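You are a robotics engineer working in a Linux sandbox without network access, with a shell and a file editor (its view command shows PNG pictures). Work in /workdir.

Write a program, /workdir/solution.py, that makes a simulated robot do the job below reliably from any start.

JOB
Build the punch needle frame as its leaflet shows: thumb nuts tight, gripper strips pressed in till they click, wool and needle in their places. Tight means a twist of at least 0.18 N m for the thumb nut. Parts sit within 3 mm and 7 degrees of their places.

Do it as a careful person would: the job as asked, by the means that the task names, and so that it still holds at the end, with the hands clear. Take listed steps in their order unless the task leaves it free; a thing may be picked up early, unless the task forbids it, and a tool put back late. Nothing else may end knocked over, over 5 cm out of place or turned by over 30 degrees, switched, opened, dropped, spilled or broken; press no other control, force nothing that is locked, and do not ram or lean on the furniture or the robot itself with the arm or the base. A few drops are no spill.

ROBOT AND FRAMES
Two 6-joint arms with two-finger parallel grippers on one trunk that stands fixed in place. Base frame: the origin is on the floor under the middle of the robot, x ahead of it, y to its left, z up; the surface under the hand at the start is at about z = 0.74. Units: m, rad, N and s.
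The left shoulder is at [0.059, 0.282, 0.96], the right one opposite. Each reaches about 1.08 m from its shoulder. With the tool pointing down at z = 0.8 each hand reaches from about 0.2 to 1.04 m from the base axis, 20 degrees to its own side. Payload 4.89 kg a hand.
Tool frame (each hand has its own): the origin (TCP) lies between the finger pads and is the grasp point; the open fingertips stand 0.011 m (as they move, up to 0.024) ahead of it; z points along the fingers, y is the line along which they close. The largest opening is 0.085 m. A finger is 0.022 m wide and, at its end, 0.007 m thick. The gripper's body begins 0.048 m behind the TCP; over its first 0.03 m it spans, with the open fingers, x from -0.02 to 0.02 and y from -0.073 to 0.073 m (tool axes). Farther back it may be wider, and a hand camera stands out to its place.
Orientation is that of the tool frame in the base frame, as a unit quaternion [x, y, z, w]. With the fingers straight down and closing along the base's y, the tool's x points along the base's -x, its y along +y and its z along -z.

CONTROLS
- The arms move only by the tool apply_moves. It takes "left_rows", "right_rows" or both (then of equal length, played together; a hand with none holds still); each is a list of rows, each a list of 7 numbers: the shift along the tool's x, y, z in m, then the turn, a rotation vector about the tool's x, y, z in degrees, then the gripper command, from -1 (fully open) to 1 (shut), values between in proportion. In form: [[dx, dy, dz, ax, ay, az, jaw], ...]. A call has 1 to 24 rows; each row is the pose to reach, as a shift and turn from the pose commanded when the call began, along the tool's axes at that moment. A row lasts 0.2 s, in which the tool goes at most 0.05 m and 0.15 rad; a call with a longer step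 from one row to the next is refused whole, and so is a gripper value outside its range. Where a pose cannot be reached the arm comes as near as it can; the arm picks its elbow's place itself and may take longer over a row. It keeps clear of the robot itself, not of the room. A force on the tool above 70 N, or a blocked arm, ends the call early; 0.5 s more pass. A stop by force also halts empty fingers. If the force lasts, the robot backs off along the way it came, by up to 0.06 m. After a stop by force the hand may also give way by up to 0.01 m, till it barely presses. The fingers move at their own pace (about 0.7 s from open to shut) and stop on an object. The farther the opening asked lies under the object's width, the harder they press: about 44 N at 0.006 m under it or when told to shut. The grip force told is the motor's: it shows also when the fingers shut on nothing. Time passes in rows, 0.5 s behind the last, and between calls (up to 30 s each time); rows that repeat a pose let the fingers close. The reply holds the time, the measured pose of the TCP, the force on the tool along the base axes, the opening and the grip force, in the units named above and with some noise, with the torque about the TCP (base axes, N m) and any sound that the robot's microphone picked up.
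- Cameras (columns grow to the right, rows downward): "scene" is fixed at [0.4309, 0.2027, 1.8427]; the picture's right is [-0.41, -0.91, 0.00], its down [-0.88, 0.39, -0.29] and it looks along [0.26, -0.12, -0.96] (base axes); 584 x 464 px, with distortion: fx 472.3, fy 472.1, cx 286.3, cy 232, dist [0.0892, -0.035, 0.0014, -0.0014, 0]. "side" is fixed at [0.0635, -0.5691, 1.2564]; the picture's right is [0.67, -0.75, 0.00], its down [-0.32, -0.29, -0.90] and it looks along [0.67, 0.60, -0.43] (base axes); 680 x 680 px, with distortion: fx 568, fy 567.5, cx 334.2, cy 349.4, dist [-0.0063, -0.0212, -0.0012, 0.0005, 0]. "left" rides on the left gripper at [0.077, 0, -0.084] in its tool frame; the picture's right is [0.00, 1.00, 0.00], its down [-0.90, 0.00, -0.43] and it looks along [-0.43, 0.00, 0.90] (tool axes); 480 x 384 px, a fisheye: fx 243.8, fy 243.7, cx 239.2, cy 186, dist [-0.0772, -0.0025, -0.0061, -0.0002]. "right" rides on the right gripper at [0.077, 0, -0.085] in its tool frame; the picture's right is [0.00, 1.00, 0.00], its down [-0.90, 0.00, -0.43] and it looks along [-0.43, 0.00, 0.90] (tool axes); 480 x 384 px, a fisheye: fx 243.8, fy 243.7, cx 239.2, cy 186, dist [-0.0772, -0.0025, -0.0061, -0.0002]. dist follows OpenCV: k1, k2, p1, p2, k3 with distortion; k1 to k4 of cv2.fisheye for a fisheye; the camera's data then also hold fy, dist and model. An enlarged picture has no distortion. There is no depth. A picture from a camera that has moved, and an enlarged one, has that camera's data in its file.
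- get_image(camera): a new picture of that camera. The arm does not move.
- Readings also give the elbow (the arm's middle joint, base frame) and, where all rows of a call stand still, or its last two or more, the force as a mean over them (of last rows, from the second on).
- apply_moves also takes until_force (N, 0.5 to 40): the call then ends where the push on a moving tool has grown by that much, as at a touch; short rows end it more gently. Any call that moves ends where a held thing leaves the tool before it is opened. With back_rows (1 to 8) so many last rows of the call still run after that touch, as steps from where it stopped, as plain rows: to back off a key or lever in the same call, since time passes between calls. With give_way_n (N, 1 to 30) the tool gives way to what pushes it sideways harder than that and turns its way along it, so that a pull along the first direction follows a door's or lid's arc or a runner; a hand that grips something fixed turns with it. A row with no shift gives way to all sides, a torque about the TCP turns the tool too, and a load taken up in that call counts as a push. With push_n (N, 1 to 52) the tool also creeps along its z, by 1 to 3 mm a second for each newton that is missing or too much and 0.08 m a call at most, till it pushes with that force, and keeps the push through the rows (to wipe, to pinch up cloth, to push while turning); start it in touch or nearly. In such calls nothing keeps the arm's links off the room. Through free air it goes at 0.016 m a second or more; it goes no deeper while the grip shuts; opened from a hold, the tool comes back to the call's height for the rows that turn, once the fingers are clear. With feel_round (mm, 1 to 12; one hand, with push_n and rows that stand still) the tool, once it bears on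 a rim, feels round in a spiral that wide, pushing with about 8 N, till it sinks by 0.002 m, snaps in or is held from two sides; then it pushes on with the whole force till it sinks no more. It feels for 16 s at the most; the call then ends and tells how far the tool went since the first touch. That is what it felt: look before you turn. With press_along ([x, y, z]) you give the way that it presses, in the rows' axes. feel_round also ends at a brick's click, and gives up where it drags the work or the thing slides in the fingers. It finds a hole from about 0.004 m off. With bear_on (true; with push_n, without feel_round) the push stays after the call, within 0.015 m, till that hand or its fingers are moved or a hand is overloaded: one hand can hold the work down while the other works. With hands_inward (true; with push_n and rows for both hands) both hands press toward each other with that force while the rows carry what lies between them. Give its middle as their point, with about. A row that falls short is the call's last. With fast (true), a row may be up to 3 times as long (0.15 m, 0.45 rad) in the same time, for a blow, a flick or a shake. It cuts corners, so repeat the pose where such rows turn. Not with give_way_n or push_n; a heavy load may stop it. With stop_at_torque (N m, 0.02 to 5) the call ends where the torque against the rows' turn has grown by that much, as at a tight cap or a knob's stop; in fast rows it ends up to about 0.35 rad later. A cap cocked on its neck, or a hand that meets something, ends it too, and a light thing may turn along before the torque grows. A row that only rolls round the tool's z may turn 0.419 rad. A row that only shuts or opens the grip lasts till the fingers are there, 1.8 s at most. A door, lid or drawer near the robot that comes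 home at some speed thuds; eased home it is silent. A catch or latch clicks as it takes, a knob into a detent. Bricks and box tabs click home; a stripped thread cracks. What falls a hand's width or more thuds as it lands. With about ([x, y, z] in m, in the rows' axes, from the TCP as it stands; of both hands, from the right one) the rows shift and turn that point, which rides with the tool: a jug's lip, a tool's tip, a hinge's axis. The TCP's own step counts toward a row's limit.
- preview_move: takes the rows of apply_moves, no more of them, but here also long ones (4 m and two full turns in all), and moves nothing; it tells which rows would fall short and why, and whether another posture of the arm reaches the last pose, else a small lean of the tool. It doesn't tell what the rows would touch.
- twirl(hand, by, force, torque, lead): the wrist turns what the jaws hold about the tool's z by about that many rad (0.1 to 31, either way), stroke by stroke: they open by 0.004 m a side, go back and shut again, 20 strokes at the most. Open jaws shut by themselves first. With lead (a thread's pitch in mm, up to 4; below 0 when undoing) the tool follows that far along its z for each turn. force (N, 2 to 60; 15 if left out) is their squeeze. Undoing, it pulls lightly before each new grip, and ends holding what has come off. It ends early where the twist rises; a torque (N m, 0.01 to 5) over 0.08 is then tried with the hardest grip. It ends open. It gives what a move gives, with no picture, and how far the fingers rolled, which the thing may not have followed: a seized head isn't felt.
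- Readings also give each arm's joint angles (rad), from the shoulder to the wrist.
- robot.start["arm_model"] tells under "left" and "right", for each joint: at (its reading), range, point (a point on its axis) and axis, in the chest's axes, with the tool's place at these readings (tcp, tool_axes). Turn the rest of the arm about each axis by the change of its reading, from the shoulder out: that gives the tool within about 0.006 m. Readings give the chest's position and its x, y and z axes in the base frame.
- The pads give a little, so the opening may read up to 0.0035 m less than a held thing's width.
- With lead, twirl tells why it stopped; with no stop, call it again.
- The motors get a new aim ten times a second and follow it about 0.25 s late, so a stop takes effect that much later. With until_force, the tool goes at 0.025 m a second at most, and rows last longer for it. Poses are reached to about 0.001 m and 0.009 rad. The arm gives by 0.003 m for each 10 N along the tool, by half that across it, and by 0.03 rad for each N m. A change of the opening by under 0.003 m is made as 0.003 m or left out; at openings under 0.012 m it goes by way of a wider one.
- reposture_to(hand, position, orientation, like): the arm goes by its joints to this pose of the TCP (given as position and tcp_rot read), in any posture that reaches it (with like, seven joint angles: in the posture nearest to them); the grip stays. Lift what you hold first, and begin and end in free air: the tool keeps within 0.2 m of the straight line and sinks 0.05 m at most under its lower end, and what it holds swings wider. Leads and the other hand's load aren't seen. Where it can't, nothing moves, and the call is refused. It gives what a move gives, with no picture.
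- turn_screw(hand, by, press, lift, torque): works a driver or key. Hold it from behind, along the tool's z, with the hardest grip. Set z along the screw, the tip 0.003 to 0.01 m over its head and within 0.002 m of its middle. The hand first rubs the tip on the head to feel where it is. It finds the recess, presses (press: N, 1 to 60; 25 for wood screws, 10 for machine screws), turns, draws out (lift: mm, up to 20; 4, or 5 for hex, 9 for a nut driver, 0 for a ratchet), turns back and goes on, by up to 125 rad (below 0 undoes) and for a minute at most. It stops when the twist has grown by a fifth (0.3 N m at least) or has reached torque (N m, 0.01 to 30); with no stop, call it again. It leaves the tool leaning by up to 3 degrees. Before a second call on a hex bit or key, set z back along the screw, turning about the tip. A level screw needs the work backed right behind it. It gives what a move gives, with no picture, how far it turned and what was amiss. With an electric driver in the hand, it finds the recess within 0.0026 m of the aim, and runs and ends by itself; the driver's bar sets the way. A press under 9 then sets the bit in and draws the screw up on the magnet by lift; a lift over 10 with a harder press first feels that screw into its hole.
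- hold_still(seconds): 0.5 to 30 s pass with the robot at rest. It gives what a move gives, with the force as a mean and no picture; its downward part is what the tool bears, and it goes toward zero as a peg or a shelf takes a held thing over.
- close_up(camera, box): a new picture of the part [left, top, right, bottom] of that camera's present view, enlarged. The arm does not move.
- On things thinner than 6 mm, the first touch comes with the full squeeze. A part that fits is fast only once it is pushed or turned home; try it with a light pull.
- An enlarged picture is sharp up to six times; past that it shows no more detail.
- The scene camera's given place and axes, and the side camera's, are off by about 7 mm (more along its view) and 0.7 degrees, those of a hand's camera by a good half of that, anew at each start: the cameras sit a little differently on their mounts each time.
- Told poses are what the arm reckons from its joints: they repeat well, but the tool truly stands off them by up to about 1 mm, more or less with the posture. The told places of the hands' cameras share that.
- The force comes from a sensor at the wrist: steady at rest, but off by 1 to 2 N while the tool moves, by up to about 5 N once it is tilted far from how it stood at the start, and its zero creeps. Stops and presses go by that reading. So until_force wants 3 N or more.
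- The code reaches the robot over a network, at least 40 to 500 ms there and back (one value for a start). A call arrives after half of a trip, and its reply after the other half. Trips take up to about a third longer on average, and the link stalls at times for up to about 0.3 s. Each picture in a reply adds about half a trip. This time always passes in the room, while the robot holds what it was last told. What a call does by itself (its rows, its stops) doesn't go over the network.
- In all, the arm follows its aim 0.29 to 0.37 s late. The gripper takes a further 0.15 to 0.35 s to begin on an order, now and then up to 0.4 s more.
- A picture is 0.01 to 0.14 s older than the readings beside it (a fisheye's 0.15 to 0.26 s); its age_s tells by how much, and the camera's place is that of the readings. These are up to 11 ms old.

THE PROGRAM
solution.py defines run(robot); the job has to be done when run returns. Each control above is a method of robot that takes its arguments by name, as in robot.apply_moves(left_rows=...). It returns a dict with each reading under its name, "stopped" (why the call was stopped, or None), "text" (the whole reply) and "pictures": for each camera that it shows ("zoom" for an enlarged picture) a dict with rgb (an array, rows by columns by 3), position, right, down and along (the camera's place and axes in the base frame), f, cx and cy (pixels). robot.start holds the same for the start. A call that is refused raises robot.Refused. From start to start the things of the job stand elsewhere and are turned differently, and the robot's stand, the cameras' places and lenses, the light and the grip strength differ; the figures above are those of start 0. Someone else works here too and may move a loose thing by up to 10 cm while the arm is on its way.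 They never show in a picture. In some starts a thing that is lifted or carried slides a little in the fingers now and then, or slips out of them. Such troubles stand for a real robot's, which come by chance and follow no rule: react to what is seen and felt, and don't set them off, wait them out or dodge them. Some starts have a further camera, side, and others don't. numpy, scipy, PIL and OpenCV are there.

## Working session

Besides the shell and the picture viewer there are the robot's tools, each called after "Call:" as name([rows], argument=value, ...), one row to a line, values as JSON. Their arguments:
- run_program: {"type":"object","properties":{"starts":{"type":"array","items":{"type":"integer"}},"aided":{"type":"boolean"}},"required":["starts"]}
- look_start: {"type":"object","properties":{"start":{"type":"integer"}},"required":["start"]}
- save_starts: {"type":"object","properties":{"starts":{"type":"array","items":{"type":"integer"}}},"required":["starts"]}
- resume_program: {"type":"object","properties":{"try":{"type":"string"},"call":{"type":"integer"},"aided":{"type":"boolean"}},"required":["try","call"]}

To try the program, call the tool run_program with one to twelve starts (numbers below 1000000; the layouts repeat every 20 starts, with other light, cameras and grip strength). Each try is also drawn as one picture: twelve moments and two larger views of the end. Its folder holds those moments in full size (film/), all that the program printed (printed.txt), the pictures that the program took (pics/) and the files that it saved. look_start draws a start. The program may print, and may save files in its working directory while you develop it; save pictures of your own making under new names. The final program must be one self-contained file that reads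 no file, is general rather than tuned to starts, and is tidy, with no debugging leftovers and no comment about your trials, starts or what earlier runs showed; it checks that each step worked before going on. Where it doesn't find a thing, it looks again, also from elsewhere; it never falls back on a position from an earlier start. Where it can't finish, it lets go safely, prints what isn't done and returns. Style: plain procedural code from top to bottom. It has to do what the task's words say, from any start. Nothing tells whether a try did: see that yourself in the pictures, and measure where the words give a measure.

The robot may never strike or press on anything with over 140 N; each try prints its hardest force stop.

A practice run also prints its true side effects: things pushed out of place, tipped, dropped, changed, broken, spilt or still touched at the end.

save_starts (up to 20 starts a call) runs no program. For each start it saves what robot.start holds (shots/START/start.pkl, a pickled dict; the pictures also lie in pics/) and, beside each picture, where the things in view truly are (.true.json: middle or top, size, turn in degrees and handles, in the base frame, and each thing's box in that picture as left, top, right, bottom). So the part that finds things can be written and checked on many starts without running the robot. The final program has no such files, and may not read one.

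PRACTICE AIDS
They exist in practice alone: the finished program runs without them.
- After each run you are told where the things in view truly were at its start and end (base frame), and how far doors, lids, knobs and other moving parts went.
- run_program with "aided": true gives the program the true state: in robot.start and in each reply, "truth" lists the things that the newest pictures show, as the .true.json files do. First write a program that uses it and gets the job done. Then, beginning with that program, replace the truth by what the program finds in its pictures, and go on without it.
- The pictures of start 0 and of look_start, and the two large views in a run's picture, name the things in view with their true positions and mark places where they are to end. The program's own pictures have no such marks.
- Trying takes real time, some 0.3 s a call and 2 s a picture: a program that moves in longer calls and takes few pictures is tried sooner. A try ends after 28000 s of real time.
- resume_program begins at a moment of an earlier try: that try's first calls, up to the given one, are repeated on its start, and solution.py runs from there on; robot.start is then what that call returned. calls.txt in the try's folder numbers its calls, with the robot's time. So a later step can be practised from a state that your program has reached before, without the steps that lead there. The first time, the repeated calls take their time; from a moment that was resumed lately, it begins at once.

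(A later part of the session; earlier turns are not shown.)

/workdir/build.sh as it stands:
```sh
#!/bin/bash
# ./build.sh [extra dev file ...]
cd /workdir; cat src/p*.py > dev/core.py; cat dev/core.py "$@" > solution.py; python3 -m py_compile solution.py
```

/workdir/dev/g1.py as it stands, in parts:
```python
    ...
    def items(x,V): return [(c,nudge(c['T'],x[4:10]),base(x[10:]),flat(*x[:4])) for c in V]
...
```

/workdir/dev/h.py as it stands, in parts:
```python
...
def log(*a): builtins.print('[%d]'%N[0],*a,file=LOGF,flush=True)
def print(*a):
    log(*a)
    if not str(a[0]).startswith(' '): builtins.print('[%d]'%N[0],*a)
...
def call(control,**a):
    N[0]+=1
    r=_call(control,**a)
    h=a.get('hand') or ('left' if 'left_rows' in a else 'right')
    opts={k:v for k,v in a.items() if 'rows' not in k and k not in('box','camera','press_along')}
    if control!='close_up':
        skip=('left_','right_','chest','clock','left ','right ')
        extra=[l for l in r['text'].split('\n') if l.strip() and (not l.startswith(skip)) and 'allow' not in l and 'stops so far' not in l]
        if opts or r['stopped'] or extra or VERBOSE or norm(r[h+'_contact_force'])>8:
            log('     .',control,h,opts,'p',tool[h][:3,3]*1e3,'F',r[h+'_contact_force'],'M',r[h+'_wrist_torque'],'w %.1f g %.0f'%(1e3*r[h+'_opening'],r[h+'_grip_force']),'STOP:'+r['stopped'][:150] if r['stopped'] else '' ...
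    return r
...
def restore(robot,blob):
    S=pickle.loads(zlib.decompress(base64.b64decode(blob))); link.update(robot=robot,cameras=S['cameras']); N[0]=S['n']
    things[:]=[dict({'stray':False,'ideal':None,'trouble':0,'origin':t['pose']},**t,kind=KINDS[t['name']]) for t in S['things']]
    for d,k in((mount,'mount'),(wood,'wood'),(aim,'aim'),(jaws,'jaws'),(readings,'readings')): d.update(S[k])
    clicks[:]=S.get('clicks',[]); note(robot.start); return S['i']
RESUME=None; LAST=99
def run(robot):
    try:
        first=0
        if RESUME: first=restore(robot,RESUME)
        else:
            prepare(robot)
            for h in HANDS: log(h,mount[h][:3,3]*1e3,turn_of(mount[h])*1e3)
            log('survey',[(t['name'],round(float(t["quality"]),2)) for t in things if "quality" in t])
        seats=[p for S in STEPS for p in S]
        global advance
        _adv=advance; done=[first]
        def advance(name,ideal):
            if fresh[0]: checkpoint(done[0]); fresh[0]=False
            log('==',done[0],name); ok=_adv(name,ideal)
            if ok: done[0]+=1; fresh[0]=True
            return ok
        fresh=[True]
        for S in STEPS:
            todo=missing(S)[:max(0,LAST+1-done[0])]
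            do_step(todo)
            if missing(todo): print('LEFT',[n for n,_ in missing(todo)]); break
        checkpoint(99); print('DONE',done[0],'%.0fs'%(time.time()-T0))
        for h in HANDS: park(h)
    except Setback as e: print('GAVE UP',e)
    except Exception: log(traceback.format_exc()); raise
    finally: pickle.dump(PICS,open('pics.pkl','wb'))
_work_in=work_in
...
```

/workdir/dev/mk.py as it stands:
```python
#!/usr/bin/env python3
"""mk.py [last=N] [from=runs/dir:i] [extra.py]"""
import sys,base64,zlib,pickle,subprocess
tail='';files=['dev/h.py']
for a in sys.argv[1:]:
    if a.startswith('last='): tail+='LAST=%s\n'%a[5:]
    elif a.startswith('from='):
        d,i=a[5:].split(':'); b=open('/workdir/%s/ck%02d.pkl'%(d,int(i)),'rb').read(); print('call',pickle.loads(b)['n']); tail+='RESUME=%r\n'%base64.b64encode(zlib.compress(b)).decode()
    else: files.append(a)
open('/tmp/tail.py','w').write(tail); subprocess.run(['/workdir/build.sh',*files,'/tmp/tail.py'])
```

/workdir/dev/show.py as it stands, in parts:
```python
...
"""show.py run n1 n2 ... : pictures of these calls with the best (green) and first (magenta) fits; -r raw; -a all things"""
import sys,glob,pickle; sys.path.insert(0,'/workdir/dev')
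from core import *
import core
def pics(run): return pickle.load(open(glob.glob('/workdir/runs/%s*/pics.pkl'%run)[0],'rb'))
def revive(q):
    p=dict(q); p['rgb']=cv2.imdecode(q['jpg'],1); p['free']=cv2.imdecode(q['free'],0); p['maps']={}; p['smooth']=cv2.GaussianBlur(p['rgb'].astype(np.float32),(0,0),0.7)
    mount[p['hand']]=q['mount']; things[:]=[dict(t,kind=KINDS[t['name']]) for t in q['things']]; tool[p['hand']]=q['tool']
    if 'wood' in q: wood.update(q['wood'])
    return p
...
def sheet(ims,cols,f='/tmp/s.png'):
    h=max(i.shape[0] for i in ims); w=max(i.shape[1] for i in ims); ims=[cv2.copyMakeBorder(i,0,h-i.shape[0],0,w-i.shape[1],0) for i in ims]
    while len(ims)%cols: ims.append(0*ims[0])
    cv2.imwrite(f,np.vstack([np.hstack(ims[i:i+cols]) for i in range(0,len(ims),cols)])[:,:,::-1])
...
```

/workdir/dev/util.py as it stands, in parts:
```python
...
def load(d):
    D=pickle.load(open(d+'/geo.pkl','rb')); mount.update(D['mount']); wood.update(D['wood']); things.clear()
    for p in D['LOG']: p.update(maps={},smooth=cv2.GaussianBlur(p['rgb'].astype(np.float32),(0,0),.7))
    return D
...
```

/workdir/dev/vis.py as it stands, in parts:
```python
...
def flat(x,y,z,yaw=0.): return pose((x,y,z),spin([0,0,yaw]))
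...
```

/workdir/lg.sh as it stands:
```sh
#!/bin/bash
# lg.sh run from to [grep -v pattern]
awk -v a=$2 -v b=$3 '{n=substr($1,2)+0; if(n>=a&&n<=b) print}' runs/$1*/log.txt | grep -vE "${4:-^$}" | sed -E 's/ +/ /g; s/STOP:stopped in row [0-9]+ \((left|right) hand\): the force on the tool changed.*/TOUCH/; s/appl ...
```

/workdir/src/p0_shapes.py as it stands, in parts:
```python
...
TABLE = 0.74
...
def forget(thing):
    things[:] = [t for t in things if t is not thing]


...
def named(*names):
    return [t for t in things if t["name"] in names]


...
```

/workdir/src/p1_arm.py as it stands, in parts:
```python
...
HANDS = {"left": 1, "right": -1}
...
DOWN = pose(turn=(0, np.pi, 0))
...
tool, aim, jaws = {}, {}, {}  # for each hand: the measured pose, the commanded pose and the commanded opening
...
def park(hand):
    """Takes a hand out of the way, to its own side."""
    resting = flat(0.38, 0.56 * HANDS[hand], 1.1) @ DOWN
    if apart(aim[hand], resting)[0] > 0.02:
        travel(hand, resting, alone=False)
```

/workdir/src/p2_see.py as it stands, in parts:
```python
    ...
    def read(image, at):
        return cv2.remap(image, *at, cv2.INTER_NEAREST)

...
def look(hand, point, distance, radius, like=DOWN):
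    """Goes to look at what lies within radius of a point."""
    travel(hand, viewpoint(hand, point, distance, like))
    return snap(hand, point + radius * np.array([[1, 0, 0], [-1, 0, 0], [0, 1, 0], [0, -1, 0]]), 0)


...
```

```bash
cd /workdir; W=200 ./lg.sh 029_start108 300 400 "no clear way|cannot be put" | head -70; ls runs/029_start108
```

```text
[305] fit examine short rail 0.47 d [0.1 3.6 3.9] [ 1 -1 16] at [775.3 1.3 838.4] 
[305] fit examine short rail 0.77 d [ 0.4 -0.2 0.8] [105 20 -77] at [775.9 -0.2 839.2] 
[305] plan short rail right pass cost 2.16 lean 24 open 42 grasp [-56.1 0. -2.2] 2s
[308] fit take_hold short rail 0.89 d [1.1 0.5 0.1] [ 0 0 -2] at [777. 0.3 839.3] 
[310] trim [ 0.1 0.2 -0.3] [-0.5 -1. 4.3] -> [ 0.2 0.1 -0. ] [ 1. -0.4 -3.5]
[311] . right {'until_force': 5.0} p [735.6 -13.9 874.7] F [0.3, 0.2, -0.9] M [0.06, -0.04, 0.02] w 41.9 g 0 
[312] closed w 30.1 g 35 [0.8, 0.1, -0.9]
[313] . right {'until_force': 8} p [735.6 -13.7 924.7] F [0.8, 0.3, -2.2] M [0.07, 0.0, 0.01] w 30.1 g 35 
[314] fit check_grip short rail 0.59 d [-2.6 -0. -0.2] [ 0 -4 0] at [779.7 0.3 891. ] 
[314] fit scan_along short rail 0.75 d [-0.4 0.1 0.2] [ 0 -21 5] at [728.6 -16. 930.3] 
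[314] fit scan_along short rail 0.75 d [-0.5 0. 0.2] [ 0 -21 5] at [732.5 -14.8 927.4] 
[314] fit scan_along short rail 0.75 d [-0.6 0. 0.1] [ 0 -21 5] at [736.4 -13.5 924.6] 
[314] fit scan_along short rail 0.75 d [-0.7 0. 0.1] [ 0 -21 5] at [740.3 -12.3 921.7] 
[314] fit scan_along short rail 0.75 d [-0.8 0. 0. ] [ 0 -21 5] at [744.3 -11.1 918.9] 
[314] fit scan_along short rail 0.86 d [-0.8 -0.1 -0.2] [ -1 -21 4] at [748.1 -10. 916.1] 
[314] fit scan_along short rail 0.74 d [-1. -0.3 0. ] [ -1 -21 4] at [752.3 -8.9 913.1] 
[314] fit scan_along short rail 0.51 d [-1.1 -0. -0. ] [ 0 -21 4] at [756.1 -7.4 910.2] 
[314] fit scan_along short rail 0.76 d [-1.1 -0.3 -0.2] [ -1 -21 4] at [759.9 -6.4 907.5] 
[314] fit scan_along short rail 0.64 d [-1.2 -0.1 -0.3] [ 0 -21 4] at [763.9 -5. 904.6] 
[314] fit scan_along short rail 0.93 d [-1.2 -0.4 -0.5] [ -1 -21 4] at [767.7 -4.1 901.8] 
[314] fit scan_along short rail 0.77 d [-1.4 -0. -0.3] [ 0 -21 4] at [771.7 -2.5 898.9] 
[314] fit scan_along short rail 0.77 d [-1.5 -0.1 -0.4] [ 0 -21 4] at [775.6 -1.3 896. ] 
[314] fit scan_along short rail 0.78 d [-1.6 -0.1 -0.5] [ 0 -21 4] at [779.5 -0. 893.2] 
[314] fit scan_along short rail 0.78 d [-1.7 -0.1 -0.5] [ 0 -21 4] at [783.5 1.2 890.3] 
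[314] fit scan_along short rail 0.78 d [-1.7 -0.1 -0.7] [ 0 -21 4] at [787.3 2.4 887.6] 
[314] fit scan_along short rail 0.76 d [-1.9 -0.1 -0.6] [ 0 -21 4] at [791.3 3.6 884.6] 
[314] fit scan_along short rail 0.76 d [-2. -0.1 -0.7] [ 0 -21 4] at [795.2 4.9 881.8] 
[314] fit scan_along short rail 0.76 d [-2.1 -0.1 -0.7] [ 0 -21 4] at [799.1 6.1 878.9] 
[314] fit scan_along short rail 0.76 d [-2.2 -0.1 -0.8] [ 0 -21 4] at [803. 7.3 876.1] 
[314] fit scan_along short rail 0.76 d [-2.2 -0.1 -0.9] [ 0 -21 4] at [807. 8.5 873.2] 
[314] fit scan_along short rail 0.76 d [-2.3 -0.1 -0.9] [ 0 -21 4] at [810.9 9.8 870.4] 
[314] fit scan_along short rail 0.87 d [-1.4 -0.3 -0.4] [ 0 -8 2] at [814.1 10.8 866.5] 
[314] fit scan_along short rail 0.94 d [-1.2 -0.6 -0.5] [ 1 -10 4] at [817.9 11.7 863.6] 
[314] fit scan_along short rail 0.67 d [-1.1 -0.6 -0.7] [ 1 -12 3] at [821.6 12.9 860.7] 
[314] fit scan_along short rail 0.35 d [-1.1 -0.3 -0.7] [ 0 -14 2] at [825.3 14.4 857.9] 
[314] fit scan_along short rail 0.35 d [-1.1 -0. -0.8] [ 0 -15 1] at [829.1 15.9 855.1] 
[314] fit check_grip short rail 0.59 d [-2.6 -0. -0.2] [ 0 -4 0] at [779.7 0.3 891. ] 
[314] fit check_grip short rail 0.78 d [-1.6 -0.1 -0.5] [ 0 -21 4] at [780.8 0.4 892.2] 
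[314] fit check_grip short rail 0.93 d [-1.3 -0.1 -0.4] [ 0 -8 1] at [818.9 11.7 864.5] 
[315] . right {'until_force': 5.0} p [736.1 -13.5 874.3] F [0.8, 0.4, -0.6] M [0.03, -0.12, -0.03] w 30.1 g 35 TOUCH
[317] == 8 short rail
[323] fit examine short rail 0.06 d [-0.8 -0.8 0. ] [0 0 7] at [812.3 -93.8 802.2] 
[323] fit examine short rail 0.18 d [-0.8 11.9 -1.3] [-44 6 -73] at [812.6 -81.5 800.7] 
[329] fit examine short rail 0.53 d [-0.1 2. 1. ] [0 0 3] at [776.6 2.3 839. ] 
[329] fit examine short rail 0.77 d [ 0.3 0. -0.1] [105 26 -75] at [777.2 1. 838.9] 
[329] plan short rail right pass cost 2.17 lean 25 open 42 grasp [-56.1 0. -2.2] 2s
[332] fit take_hold short rail 0.88 d [ 0.2 -0.4 0.1] [ 0 0 -2] at [777.4 0.7 839. ] 
[334] trim [ 0. 0.9 -0.2] [ 2.9 -3.4 2.6] -> [ 0. -0.3 0.1] [ 2.9 -3.4 2.6]
[335] . right {'until_force': 5.0} p [736.4 -13.6 873.5] F [-0.3, 0.3, -0.8] M [0.04, -0.12, -0.02] w 42.5 g 0 
[336] closed w 30.1 g 35 [0.0, 0.5, -0.7]
[337] . right {'until_force': 8} p [736. -13.4 923.5] F [0.5, 0.1, -1.5] M [0.05, 0.0, 0.01] w 30.1 g 36 
[338] fit check_grip short rail 0.57 d [-1.4 0.1 -0.1] [0 0 0] at [779.3 0.6 889.5] 
[338] fit scan_along short rail 0.75 d [-1.5 0.1 0.3] [ -1 -27 8] at [729. -15.6 929.1] 
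[338] fit scan_along short rail 0.75 d [-1.6 0.1 0.2] [ -1 -27 8] at [733. -14.3 926.3] 
[338] fit scan_along short rail 0.75 d [-1.7 0.1 0.1] [ -1 -27 8] at [736.9 -13.1 923.5] 
[338] fit scan_along short rail 0.75 d [-1.9 0.1 0.1] [ -1 -27 8] at [740.9 -11.9 920.6] 
[338] fit scan_along short rail 0.75 d [-2. 0. -0.] [ -1 -27 8] at [744.8 -10.7 917.8] 
[338] fit scan_along short rail 0.86 d [-2.1 0.1 0. ] [ -1 -27 8] at [748.8 -9.3 914.9] 
[338] fit scan_along short rail 0.74 d [-2.2 0. -0.1] [ -1 -27 8] at [752.7 -8.2 912.2] 
[338] fit scan_along short rail 0.75 d [-2.4 -0.4 -0.1] [ -1 -27 7] at [756.8 -7.3 909.2] 
[338] fit scan_along short rail 0.46 d [-2.4 -0. -0.3] [ -1 -27 8] at [760.6 -5.8 906.5] 
[338] fit scan_along short rail 0.69 d [-2.5 -0.3 -0.4] [ -1 -27 7] at [764.5 -4.8 903.7] 
[338] fit scan_along short rail 0.60 d [-2.6 -0.1 -0.5] [ -1 -27 8] at [768.4 -3.4 900.9] 
[338] fit scan_along short rail 0.77 d [-2.8 -0.1 -0.5] [ -1 -27 8] at [772.4 -2.1 898.1] 
[338] fit scan_along short rail 0.77 d [-2.9 -0.1 -0.6] [ -1 -27 8] at [776.3 -0.9 895.3] 
[338] fit scan_along short rail 0.77 d [-3. -0.1 -0.6] [ -1 -27 7] at [780.3 0.3 892.4] 
[338] fit scan_along short rail 0.77 d [-3.1 -0.1 -0.7] [ -1 -27 7] at [784.2 1.5 889.6] 
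[338] fit scan_along short rail 0.78 d [-3.2 -0.2 -0.9] [ -1 -27 7] at [788. 2.7 886.9] 
[338] fit scan_along short rail 0.76 d [-3.4 -0.2 -0.8] [ -1 -27 7] at [792.1 4. 884. ] 
[338] fit scan_along short rail 0.80 d [-2.9 0. -0.4] [ 0 -10 0] at [795.8 5.5 880.4] 
calls.txt
ck00.pkl
ck01.pkl
ck02.pkl
ck03.pkl
ck04.pkl
ck05.pkl
ck06.pkl
ck07.pkl
ck08.pkl
ck09.pkl
ck10.pkl
ck11.pkl
ck12.pkl
ck13.pkl
ck14.pkl
ck15.pkl
ck16.pkl
ck17.pkl
ck18.pkl
ck99.pkl
film.png
log.txt
printed.txt
solution.py
```

```bash
cd /workdir; ls -la runs/*/pics.pkl | awk '{print $5,$9}' | tail -30; ls dev; cat dev/x_drop.py
```

```text
10179836 runs/009_start27/pics.pkl
28956602 runs/011_start27/pics.pkl
11155374 runs/012_start27/pics.pkl
4079408 runs/013_start27/pics.pkl
13026006 runs/015_start27/pics.pkl
3797638 runs/016_start27/pics.pkl
23689795 runs/019_start40/pics.pkl
9091797 runs/020_start44/pics.pkl
10375210 runs/020_start45/pics.pkl
8888621 runs/020_start46/pics.pkl
10748326 runs/020_start47/pics.pkl
9427963 runs/020_start48/pics.pkl
9964478 runs/020_start49/pics.pkl
10077317 runs/020_start50/pics.pkl
9613984 runs/020_start51/pics.pkl
10356011 runs/020_start52/pics.pkl
10253838 runs/020_start53/pics.pkl
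9759439 runs/020_start54/pics.pkl
9991619 runs/020_start55/pics.pkl
4440205 runs/021_start67/pics.pkl
36762842 runs/021_start72/pics.pkl
39863725 runs/021_start74/pics.pkl
8907929 runs/022_start12/pics.pkl
5091153 runs/022_start16/pics.pkl
10669377 runs/024_start16/pics.pkl
5464895 runs/027_start105/pics.pkl
a1.py
cal_left_-0.5.pkl
cal_left_0.pkl
cal_right_-0.5.pkl
cal_right_0.pkl
col.py
collect.py
core.py
e1.py
e2.py
e3.py
e4.py
e5.py
e70.py
e71.py
e72.py
e73.py
e74.py
ed.py
g1.py
g2.py
g3.py
g4.py
g5.py
h.py
last.py
lib0.py
mk.py
ov.py
show.py
sv.py
t1.py
t2.py
t20.py
t21.py
t22.py
t23.py
t24.py
t25.py
t26.py
t3.py
t30.py
t31.py
t32.py
t33.py
t34.py
t35.py
t36.py
t37.py
t38.py
t39.py
t4.py
t40.py
t41.py
t42.py
t43.py
t44.py
t45.py
t46.py
t47.py
t48.py
t5.py
t6.py
t7.py
t8.py
t9.py
tints.pkl
trayviews.pkl
util.py
vis.py
x1.py
x2.py
x3.py
x4.py
x_drag.py
x_drop.py
x_prof.py
import random
INJ=dict(plan=None,rng=None,last=None)
_carry=carry
def carry(thing,way):
    if INJ['rng'] is None: INJ['rng']=random.Random(int(named('base')[0]['pose'][0,3]*1e7))
    r=INJ['rng']; again=INJ['last']==thing['name']
    INJ['plan']=(1 if r.random()<0.3 else 2, r.random()) if r.random()<(0.1 if again else PDROP) else None
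    INJ['last']=None
    try: return _carry(thing,way)
    finally: INJ['plan']=None
_call2=call
def call(control,**a):
    h='left' if 'left_rows' in a else 'right'; load=held_by(h)
    if control=='apply_moves' and INJ['plan'] and load and len(a[h+'_rows'])>3:
        k,u=INJ['plan']; INJ['plan']=(k-1,u) if k>1 else None
        if k==1:
            R=a[h+'_rows']; i=len(R)-1 if 'until_force' in a else int(len(R)*(0.15+0.7*u))
            R=[list(r) for r in R[:i+3]]
            while len(R)<i+3: R.append(list(R[-1]))
            for r in R[i:]: r[6]=max(-1,1-2*(load['width']+0.016)/WIDEST)
            a[h+'_rows']=R[-24:] if len(R)>24 and False else R[:24]; INJ['last']=load['name']; log('  INJECT',load['name'],'lift' if 'until_force' in a else 'travel %d'%i)
    return _call2(control,**a)
def tighten(hand,nut): nut['hand']=None
_confirm=confirm
def confirm(hand,thing,felt):
    if thing['name']!='nut': return _confirm(hand,thing,felt)
    print('   nut left',felt,np.array(misplacement(thing,thing['ideal']))*1e3)
PDROP=0.45
```

```bash
cd /workdir; for r in 017_start27 021_start70; do grep -B4 -A6 "passed its limit" runs/$r/log.txt | cut -c1-220; echo; done; ls shots | head -30; ls shots/12 shots/12/pics 2>/dev/null
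```

```text
[1017]    felt round 5.8
[1018]     ! the wool does not go in
[1018]     ! the wool cannot be put there as it is held
[1018]     ! the wool cannot be put there as it is held
[1020]      . apply_moves left {} p [631.8 113.9 828.1] F [-6.3, 0.8, 4.5] M [0.08, -0.69, 0.07] w 53.6 g 16 STOP:stopped in row 5 (left hand): the force on the tool passed its limit at 72 N (the readings are from after 
[1020]     ! the left hand did not get through: stopped in row 5 (left hand): the force on the tool passed its limit at 72 N (the readings are from after the stop); the commanded pose is now the measured one
[1021]      . apply_moves left {} p [632.6 113.1 832. ] F [-6.4, 2.7, 24.7] M [0.43, -1.53, 0.26] w 53.6 g 16  stops so far: 1, the hardest at 72 N
[1022]      . apply_moves left {} p [633.9 113.2 829.2] F [-5.6, 1.0, 4.5] M [-0.01, -0.56, 0.04] w 53.6 g 16 STOP:stopped in row 5 (left hand): the force on the tool passed its limit at 74 N (the readings are from after
[1022]     ! the left hand did not get through: stopped in row 5 (left hand): the force on the tool passed its limit at 74 N (the readings are from after the stop); the commanded pose is now the measured one
[1022]     ! the wool cannot be put there as it is held
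[1022]     ! the wool cannot be put there as it is held
[1022]     ! the left hand has no clear way
[1022]     ! the left hand has no clear way
[1023]      . apply_moves left {} p [632.5 162.4 818.5] F [-0.5, 0.0, -0.5] M [-0.01, -0.08, 0.0] w 53.6 g 16  stops so far: 2, the hardest at 74 N
[1024]      . apply_moves left {} p [631.6 160.9 806.5] F [-1.4, -3.8, 4.1] M [0.46, -0.19, -0.02] w 53.6 g 15  stops so far: 2, the hardest at 74 N

[978]   plan long strip left   cost 0.46 lean 3 open 24 grasp [-0.   0.  32.7] 1s
[981]     fit take_hold long strip 0.74 d [ 0.2 -0.3 -0.3] [0 0 1] at [883.4 135.9 856.3] 
[984]     trim [-0.7 -0.  -0.1] [-3.1  5.6  4.5] -> [-0.  -0.6  0.2] [-3.1  5.6  4.5]
[985]      . apply_moves left {'until_force': 5.0} p [882.  135.2 888.8] F [-0.3, -0.1, 0.5] M [-0.01, -0.05, 0.05] w 24.0 g 0  
[986]      . apply_moves left {} p [882.1 134.8 893.2] F [-0.5, -0.5, 4.5] M [0.05, -0.13, 0.04] w 3.9 g 0 STOP:stopped in row 1 (left hand): the force on the tool passed its limit at 70 N (the readings are from after th
[987]     ! the fingers missed the long strip
[987]     closed w 24.0 g 0 [-0.5, 0.0, 0.1]
[987] Setback: the fingers missed the long strip.
[989]     fit check_base base 0.83 d [ 0.2 -0.1 -0.2] [0 0 0] at [798.6 100.7 763.7] 
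[989] == 17 long strip
[993]     fit examine long strip 0.92 d [ 0.   0.3 -0.6] [0 0 0] at [883.5 136.3 855.8] [19.5  1.3  0.   0.6]

0
1
10
11
12
13
14
15
16
17
18
19
2
3
4
5
6
7
8
9
shots/12:
pics
start.pkl

shots/12/pics:
000_left.json
000_left.png
000_left.true.json
000_right.json
000_right.png
000_right.true.json
000_scene.json
000_scene.png
000_scene.true.json
000_side.json
000_side.png
000_side.true.json
```

```bash
cd /workdir; python3 - <<'E'
import cv2,numpy as np,json
ims=[cv2.imread(f'shots/{s}/pics/000_scene.png') for s in (12,3,8,14,17,5)]
print([i.shape for i in ims])
h=max(i.shape[0] for i in ims);w=max(i.shape[1] for i in ims)
ims=[cv2.copyMakeBorder(i,0,h-i.shape[0],0,w-i.shape[1],0) for i in ims]
cv2.imwrite('/tmp/s.png',np.vstack([np.hstack(ims[:3]),np.hstack(ims[3:])]))
for s in range(20):
    d=json.load(open(f'shots/{s}/pics/000_scene.json')); print(s,np.round(d['position'],2),np.round(d['along'],2),round(d['f']))
E
```

```text
[(464, 584, 3), (464, 584, 3), (464, 584, 3), (464, 584, 3), (464, 584, 3), (464, 584, 3)]
0 [0.43 0.2  1.84] [ 0.26 -0.12 -0.96] 472
1 [0.21 0.18 1.83] [ 0.39 -0.05 -0.92] 537
2 [0.35 0.22 1.87] [ 0.26 -0.05 -0.97] 468
3 [0.65 0.12 1.87] [-0.05 -0.   -1.  ] 417
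4 [ 0.67 -0.02  1.88] [-0.14 -0.02 -0.99] 469
5 [0.28 0.34 1.84] [ 0.24 -0.22 -0.95] 474
6 [0.44 0.26 1.86] [ 0.2  -0.1  -0.98] 462
7 [0.15 0.23 1.83] [ 0.35 -0.15 -0.92] 571
8 [0.43 0.12 1.87] [ 0.27 -0.07 -0.96] 496
9 [0.5  0.15 1.86] [ 0.27  0.02 -0.96] 518
10 [0.46 0.25 1.87] [ 0.23 -0.14 -0.96] 454
11 [0.19 0.2  1.83] [ 0.35 -0.02 -0.94] 515
12 [0.47 0.14 1.84] [ 0.23 -0.02 -0.97] 431
13 [0.42 0.16 1.83] [ 0.27 -0.01 -0.96] 504
14 [0.55 0.24 1.87] [ 0.17 -0.07 -0.98] 432
15 [0.76 0.03 2.22] [-0.16  0.08 -0.98] 617
16 [0.24 0.28 1.82] [ 0.35 -0.09 -0.93] 538
17 [0.14 0.17 1.83] [ 0.39 -0.03 -0.92] 526
18 [0.33 0.06 1.86] [ 0.29 -0.01 -0.96] 506
19 [0.14 0.31 2.16] [ 0.38 -0.08 -0.92] 617
```

View /tmp/s.png

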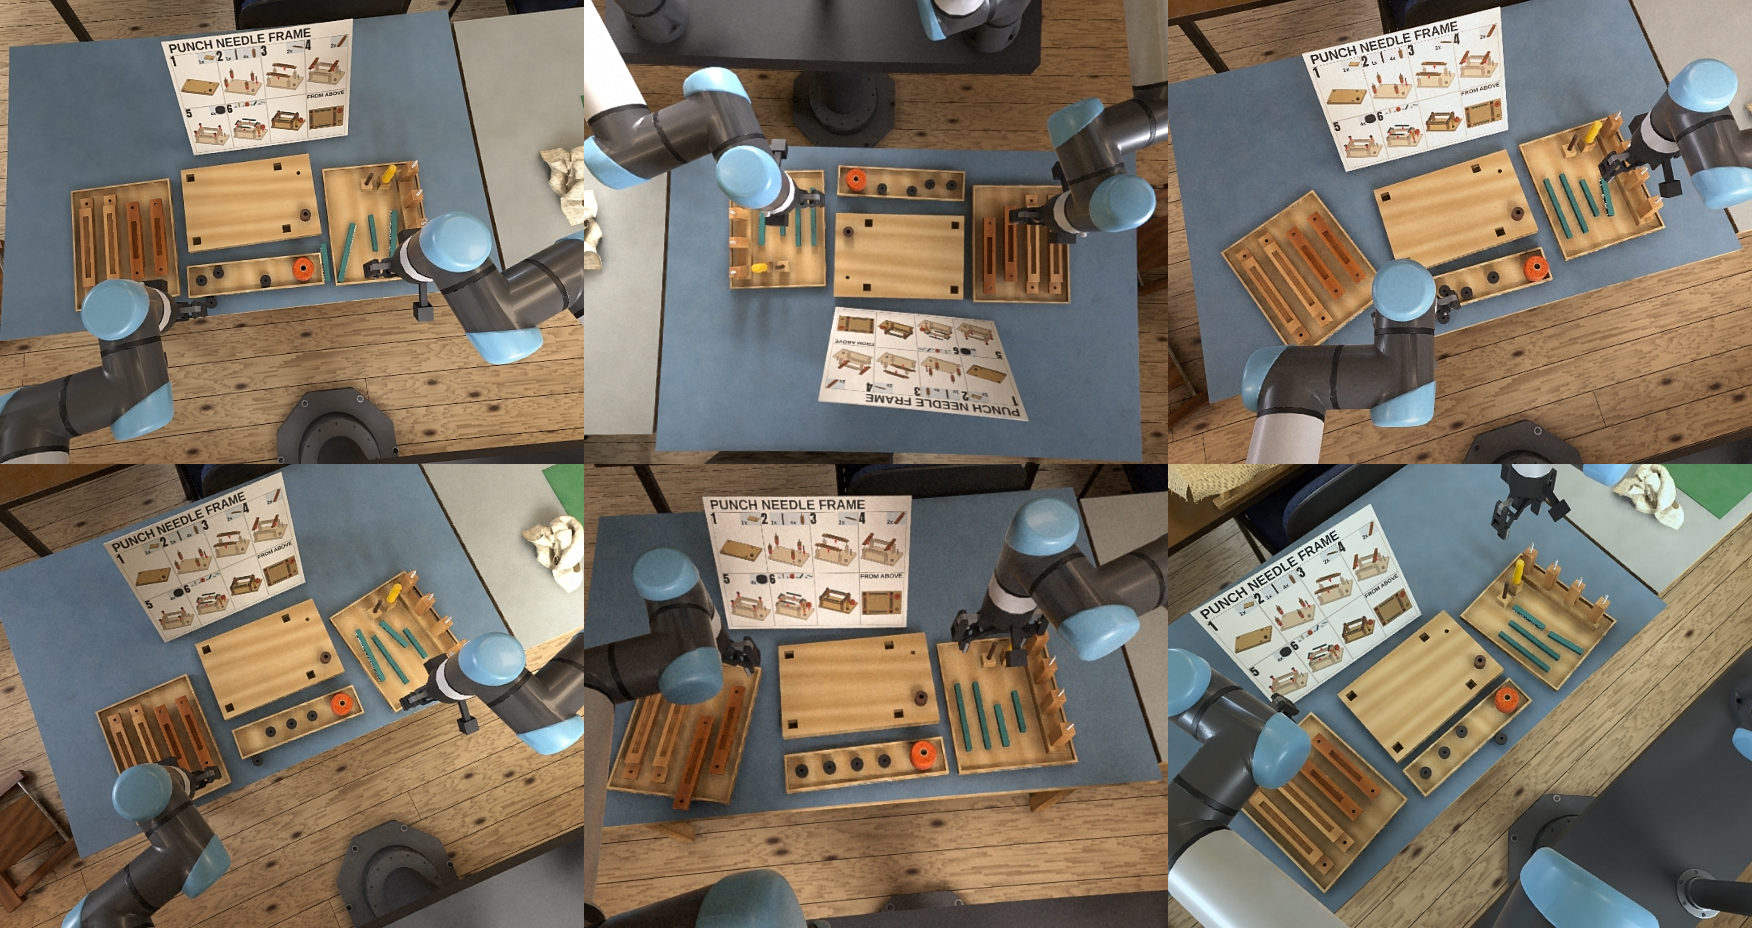

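```bash
cd /workdir; cp -r src src_ctx9; python3 - <<'E'
s=open('dev/h.py').read()
s=s.replace("    finally: pickle.dump(PICS,open('pics.pkl','wb'))","    finally: save_pics()")
s=s.replace("RESUME=None;","def save_pics():\n    for k in range(0,len(PICS),60): pickle.dump(PICS[k:k+60],open('pics%02d.pkl'%(k//60),'wb'))\nRESUME=None;")
open('dev/h.py','w').write(s)
s=open('dev/show.py').read()
s=s.replace("def pics(run): return pickle.load(open(glob.glob('/workdir/runs/%s*/pics.pkl'%run)[0],'rb'))","def pics(run): return [q for f in sorted(glob.glob(glob.glob('/workdir/runs/%s*'%run)[0]+'/pics*.pkl')) for q in pickle.load(open(f,'rb'))]")
open('dev/show.py','w').write(s)
E
cat > dev/x_132.py <<'E'
def run(robot):
    try:
        restore(robot,RESUME)
        for h in HANDS: aim[h]=tool[h]; jaws[h]=0.02
        forget(named('spindle')[0])
        builtins.print(robot.start['text'][-700:])
        for h in HANDS: park(h)
        S=[]
        for k in range(2):
            r=call('get_image',camera='scene'); S.append(r['pictures']['scene'])
        H,W=S[0]['rgb'].shape[:2]
        r=call('close_up',camera='scene',box=[0,0,W,H]); S.append(r['pictures']['zoom']); builtins.print(r['text'][-900:])
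        pickle.dump(S,open('scene.pkl','wb'))
        c=named('base')[0]['pose'][:3,3]
        for pt,d,rad in (([c[0]+.02,c[1]-.27,TABLE],.38,.21),([.939,-.048,TABLE],.38,.21),([.939,-.048,TABLE],.3,.12)):
            for yaw in (0,1.5):
                for h in HANDS:
                    with suppress(Setback): look(h,np.array(pt),d,rad,flat(0,0,0,yaw)@DOWN); log(h,pt,d,yaw)
    finally: save_pics()
E
python3 dev/mk.py from=runs/029_start132:0 dev/x_132.py
```

```text
call 31
```

Call:
resume_program(try="029_start132", call=47)

```text
start 132: the program crashed; ended at 152 s after 2 calls; force stops 0; side effects: none; picture: runs/030_start132/film.png
truly, at the start (base frame, m): frame base middle [0.801, 0.206, 0.763], turned -88.0 degrees; frame leg middle [0.607, -0.198, 0.813], turned -91.0 degrees; frame leg middle [0.679, -0.199, 0.813], turned -91.0 degrees; frame leg middle [0.751, -0.2, 0.813], turned -91.0 degrees; frame leg middle [0.823, -0.201, 0.813], turned -91.0 degrees; long rail middle [0.725, 0.618, 0.756], turned 2.0 degrees; long rail middle [0.728, 0.56, 0.756], turned 2.0 degrees; short rail middle [0.73, 0.502, 0.756], turned 2.0 degrees; short rail middle [0.733, 0.445, 0.756], turned 2.0 degrees; wool spindle middle [0.817, -0.101, 0.791], turned -91.0 degrees; rug wool cake middle [0.61, 0.09, 0.767], turned -90.0 degrees; rug needle middle [0.816, -0.146, 0.809], turned -91.0 degrees; thumb nut middle [0.61, 0.345, 0.754], turned -90.0 degrees; thumb nut middle [0.624, 0.302, 0.754], turned -8.0 degrees; thumb nut middle [0.593, 0.186, 0.754], turned -156.0 degrees; thumb nut middle [0.553, 0.326, 0.748], turned -129.0 degrees
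truly, at the end (base frame, m): frame base middle [0.801, 0.206, 0.763], turned -88.0 degrees; frame leg middle [0.607, -0.198, 0.813], turned -91.0 degrees; frame leg middle [0.679, -0.199, 0.813], turned -91.0 degrees; frame leg middle [0.751, -0.2, 0.813], turned -91.0 degrees; frame leg middle [0.823, -0.201, 0.813], turned -91.0 degrees; long rail middle [0.725, 0.618, 0.756], turned 2.0 degrees; long rail middle [0.728, 0.56, 0.756], turned 2.0 degrees; short rail middle [0.73, 0.502, 0.756], turned 2.0 degrees; short rail middle [0.733, 0.445, 0.756], turned 2.0 degrees; wool spindle middle [0.939, -0.048, 0.745], turned 149.0 degrees; rug wool cake middle [0.61, 0.09, 0.767], turned -90.0 degrees; rug needle middle [0.816, -0.145, 0.809], turned -91.0 degrees; thumb nut middle [0.61, 0.345, 0.754], turned -90.0 degrees; thumb nut middle [0.624, 0.302, 0.754], turned -8.0 degrees; thumb nut middle [0.593, 0.186, 0.754], turned -156.0 degrees; thumb nut middle [0.553, 0.326, 0.748], turned -129.0 degrees
contact_force: [-0.1, -0.4, -0.1]
left_wrist_torque: [0.03, 0.0, -0.01]
left_opening: 0.002
left_grip_force: 0.0
left_joint angles: [0.288, 0.899, 0.0, 0.946, 2.103, 1.515, -0.204]
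left_elbow: [0.3769, 0.319, 1.2241]
right_position: [0.3797, -0.5597, 1.1001]
right_tcp_rot: [-0.001, 1.0, 0.0, 0.002]
right_contact_force: [-1.0, 0.2, -0.3]
right_wrist_torque: [-0.04, -0.13, 0.0]
right_opening: 0.0205
right_grip_force: 0.0
right_joint angles: [-0.808, -0.412, 0.0, 2.002, 1.592, 1.567, -0.812]
right_elbow: [-0.0529, -0.292, 1.3489]
left joints allow a turn about the tool's z of: [2.793, -3.142]
chest position: [-0.0001, 0.0001, 0.96]
chest axes: [[1.0, 0.0, 0.0], [0.0, 1.0, 0.0], [0.0, 0.0, 1.0]]
Traceback (most recent call last):
  File "solution.py", line 2151, in run
    r=call('get_image',camera='scene'); S.append(r['pictures']['scene'])
  File "solution.py", line 2050, in call
    log('     .',control,h,opts,'p',tool[h][:3,3]*1e3,'F',r[h+'_contact_force'],'M',r[h+'_wrist_torque'],'w %.1f g %.0f'%(1e3*r[h+'_opening'],r[h+'_grip_force']),'STOP:'+r['stopped'][:150] if r['stopped'] else '',' / '.join(extra)[:400])
                                                          ~^^^^^^^^^^^^^^^^^^^^
KeyError: 'right_contact_force'
```

```bash
cd /workdir; sed -i "s/if control!='close_up':/if control not in('close_up','get_image'):/" dev/h.py; sed -i "/robot.start\['text'\]/d" dev/x_132.py; python3 dev/mk.py from=runs/029_start132:0 dev/x_132.py
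```

```text
call 31
```

Call:
resume_program(try="029_start132", call=47)

```text
start 132: the program ran to its end; ended at 267 s after 39 calls; force stops 0; side effects: none; picture: runs/031_start132/film.png
truly, at the start (base frame, m): frame base middle [0.801, 0.206, 0.763], turned -88.0 degrees; frame leg middle [0.607, -0.198, 0.813], turned -91.0 degrees; frame leg middle [0.679, -0.199, 0.813], turned -91.0 degrees; frame leg middle [0.751, -0.2, 0.813], turned -91.0 degrees; frame leg middle [0.823, -0.201, 0.813], turned -91.0 degrees; long rail middle [0.725, 0.618, 0.756], turned 2.0 degrees; long rail middle [0.728, 0.56, 0.756], turned 2.0 degrees; short rail middle [0.73, 0.502, 0.756], turned 2.0 degrees; short rail middle [0.733, 0.445, 0.756], turned 2.0 degrees; wool spindle middle [0.817, -0.101, 0.791], turned -91.0 degrees; rug wool cake middle [0.61, 0.09, 0.767], turned -90.0 degrees; rug needle middle [0.816, -0.146, 0.809], turned -91.0 degrees; thumb nut middle [0.61, 0.345, 0.754], turned -90.0 degrees; thumb nut middle [0.624, 0.302, 0.754], turned -8.0 degrees; thumb nut middle [0.593, 0.186, 0.754], turned -156.0 degrees; thumb nut middle [0.553, 0.326, 0.748], turned -129.0 degrees
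truly, at the end (base frame, m): frame base middle [0.801, 0.206, 0.763], turned -88.0 degrees; frame leg middle [0.607, -0.198, 0.813], turned -91.0 degrees; frame leg middle [0.679, -0.199, 0.813], turned -91.0 degrees; frame leg middle [0.751, -0.2, 0.813], turned -91.0 degrees; frame leg middle [0.823, -0.201, 0.813], turned -91.0 degrees; long rail middle [0.725, 0.618, 0.756], turned 2.0 degrees; long rail middle [0.728, 0.56, 0.756], turned 2.0 degrees; short rail middle [0.73, 0.502, 0.756], turned 2.0 degrees; short rail middle [0.733, 0.445, 0.756], turned 2.0 degrees; wool spindle middle [0.939, -0.048, 0.745], turned 149.0 degrees; rug wool cake middle [0.61, 0.09, 0.767], turned -90.0 degrees; rug needle middle [0.816, -0.145, 0.809], turned -91.0 degrees; thumb nut middle [0.61, 0.345, 0.754], turned -90.0 degrees; thumb nut middle [0.624, 0.302, 0.754], turned -8.0 degrees; thumb nut middle [0.593, 0.186, 0.754], turned -156.0 degrees; thumb nut middle [0.553, 0.326, 0.748], turned -129.0 degrees
1.01 times; it has an f, cx and cy of its own
```

```bash
cd /workdir; cat runs/031_start132/log.txt | cut -c1-200; cat runs/031_start132/printed.txt; cat > /tmp/v.py <<'E'
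import sys; sys.path.insert(0,'/workdir/dev')
from show import *
S=pickle.load(open('/workdir/runs/031_start132/scene.pkl','rb'))
for s in S: print({k:(v if k!='rgb' else v.shape) for k,v in s.items()})
d=S[0]['rgb'].astype(float)-S[1]['rgb']; print(d.std(),np.abs(d).max(),d.mean())
P=pics('031_start132'); ims=[S[0]['rgb']]
for q in P:
    p=revive(q); im=p['rgb'].copy(); cv2.putText(im,'%d %s'%(q['n'],q['hand']),(4,16),0,0.6,(255,255,0),2); ims.append(im)
sheet(ims[:12],4)
E
python3 /tmp/v.py
```

```text
[37] left [np.float64(0.821081046328997), np.float64(-0.06370523913356155), 0.74] 0.38 0
[40] right [np.float64(0.821081046328997), np.float64(-0.06370523913356155), 0.74] 0.38 0
[43] left [np.float64(0.821081046328997), np.float64(-0.06370523913356155), 0.74] 0.38 1.5
[46] right [np.float64(0.821081046328997), np.float64(-0.06370523913356155), 0.74] 0.38 1.5
[49] left [0.939, -0.048, 0.74] 0.38 0
[52] right [0.939, -0.048, 0.74] 0.38 0
[55] left [0.939, -0.048, 0.74] 0.38 1.5
[58] right [0.939, -0.048, 0.74] 0.38 1.5
[61] left [0.939, -0.048, 0.74] 0.3 0
[64] right [0.939, -0.048, 0.74] 0.3 0
[67] left [0.939, -0.048, 0.74] 0.3 1.5
[70] right [0.939, -0.048, 0.74] 0.3 1.5
1.01 times; it has an f, cx and cy of its own
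{'position': array([0.7575, 0.1424, 1.8541]), 'right': array([0.2438, 0.9698, 0.    ]), 'down': array([ 0.9647, -0.2425, -0.1029]), 'along': array([-0.0998,  0.0251, -0.9947]), 'f': 475.7, 'cx': 286.3, 'cy': 232.0, 'fy': 475.5, 'dist': array([ 0.0892, -0.035 ,  0.0014, -0.0014,  0.    ]), 'model': 'radial', 'age_s': 0.083, 'rgb': (464, 584, 3)}
{'position': array([0.7575, 0.1424, 1.8541]), 'right': array([0.2438, 0.9698, 0.    ]), 'down': array([ 0.9647, -0.2425, -0.1029]), 'along': array([-0.0998,  0.0251, -0.9947]), 'f': 475.7, 'cx': 286.3, 'cy': 232.0, 'fy': 475.5, 'dist': array([ 0.0892, -0.035 ,  0.0014, -0.0014,  0.    ]), 'model': 'radial', 'age_s': 0.079, 'rgb': (464, 584, 3)}
{'position': array([0.7575, 0.1424, 1.8541]), 'right': array([0.2438, 0.9698, 0.    ]), 'down': array([ 0.9647, -0.2425, -0.1029]), 'along': array([-0.0998,  0.0251, -0.9947]), 'f': 482.3, 'cx': 287.4, 'cy': 231.4, 'age_s': 0.066, 'rgb': (462, 584, 3)}
3.2855686135339 43.0 0.029819368997008346
```

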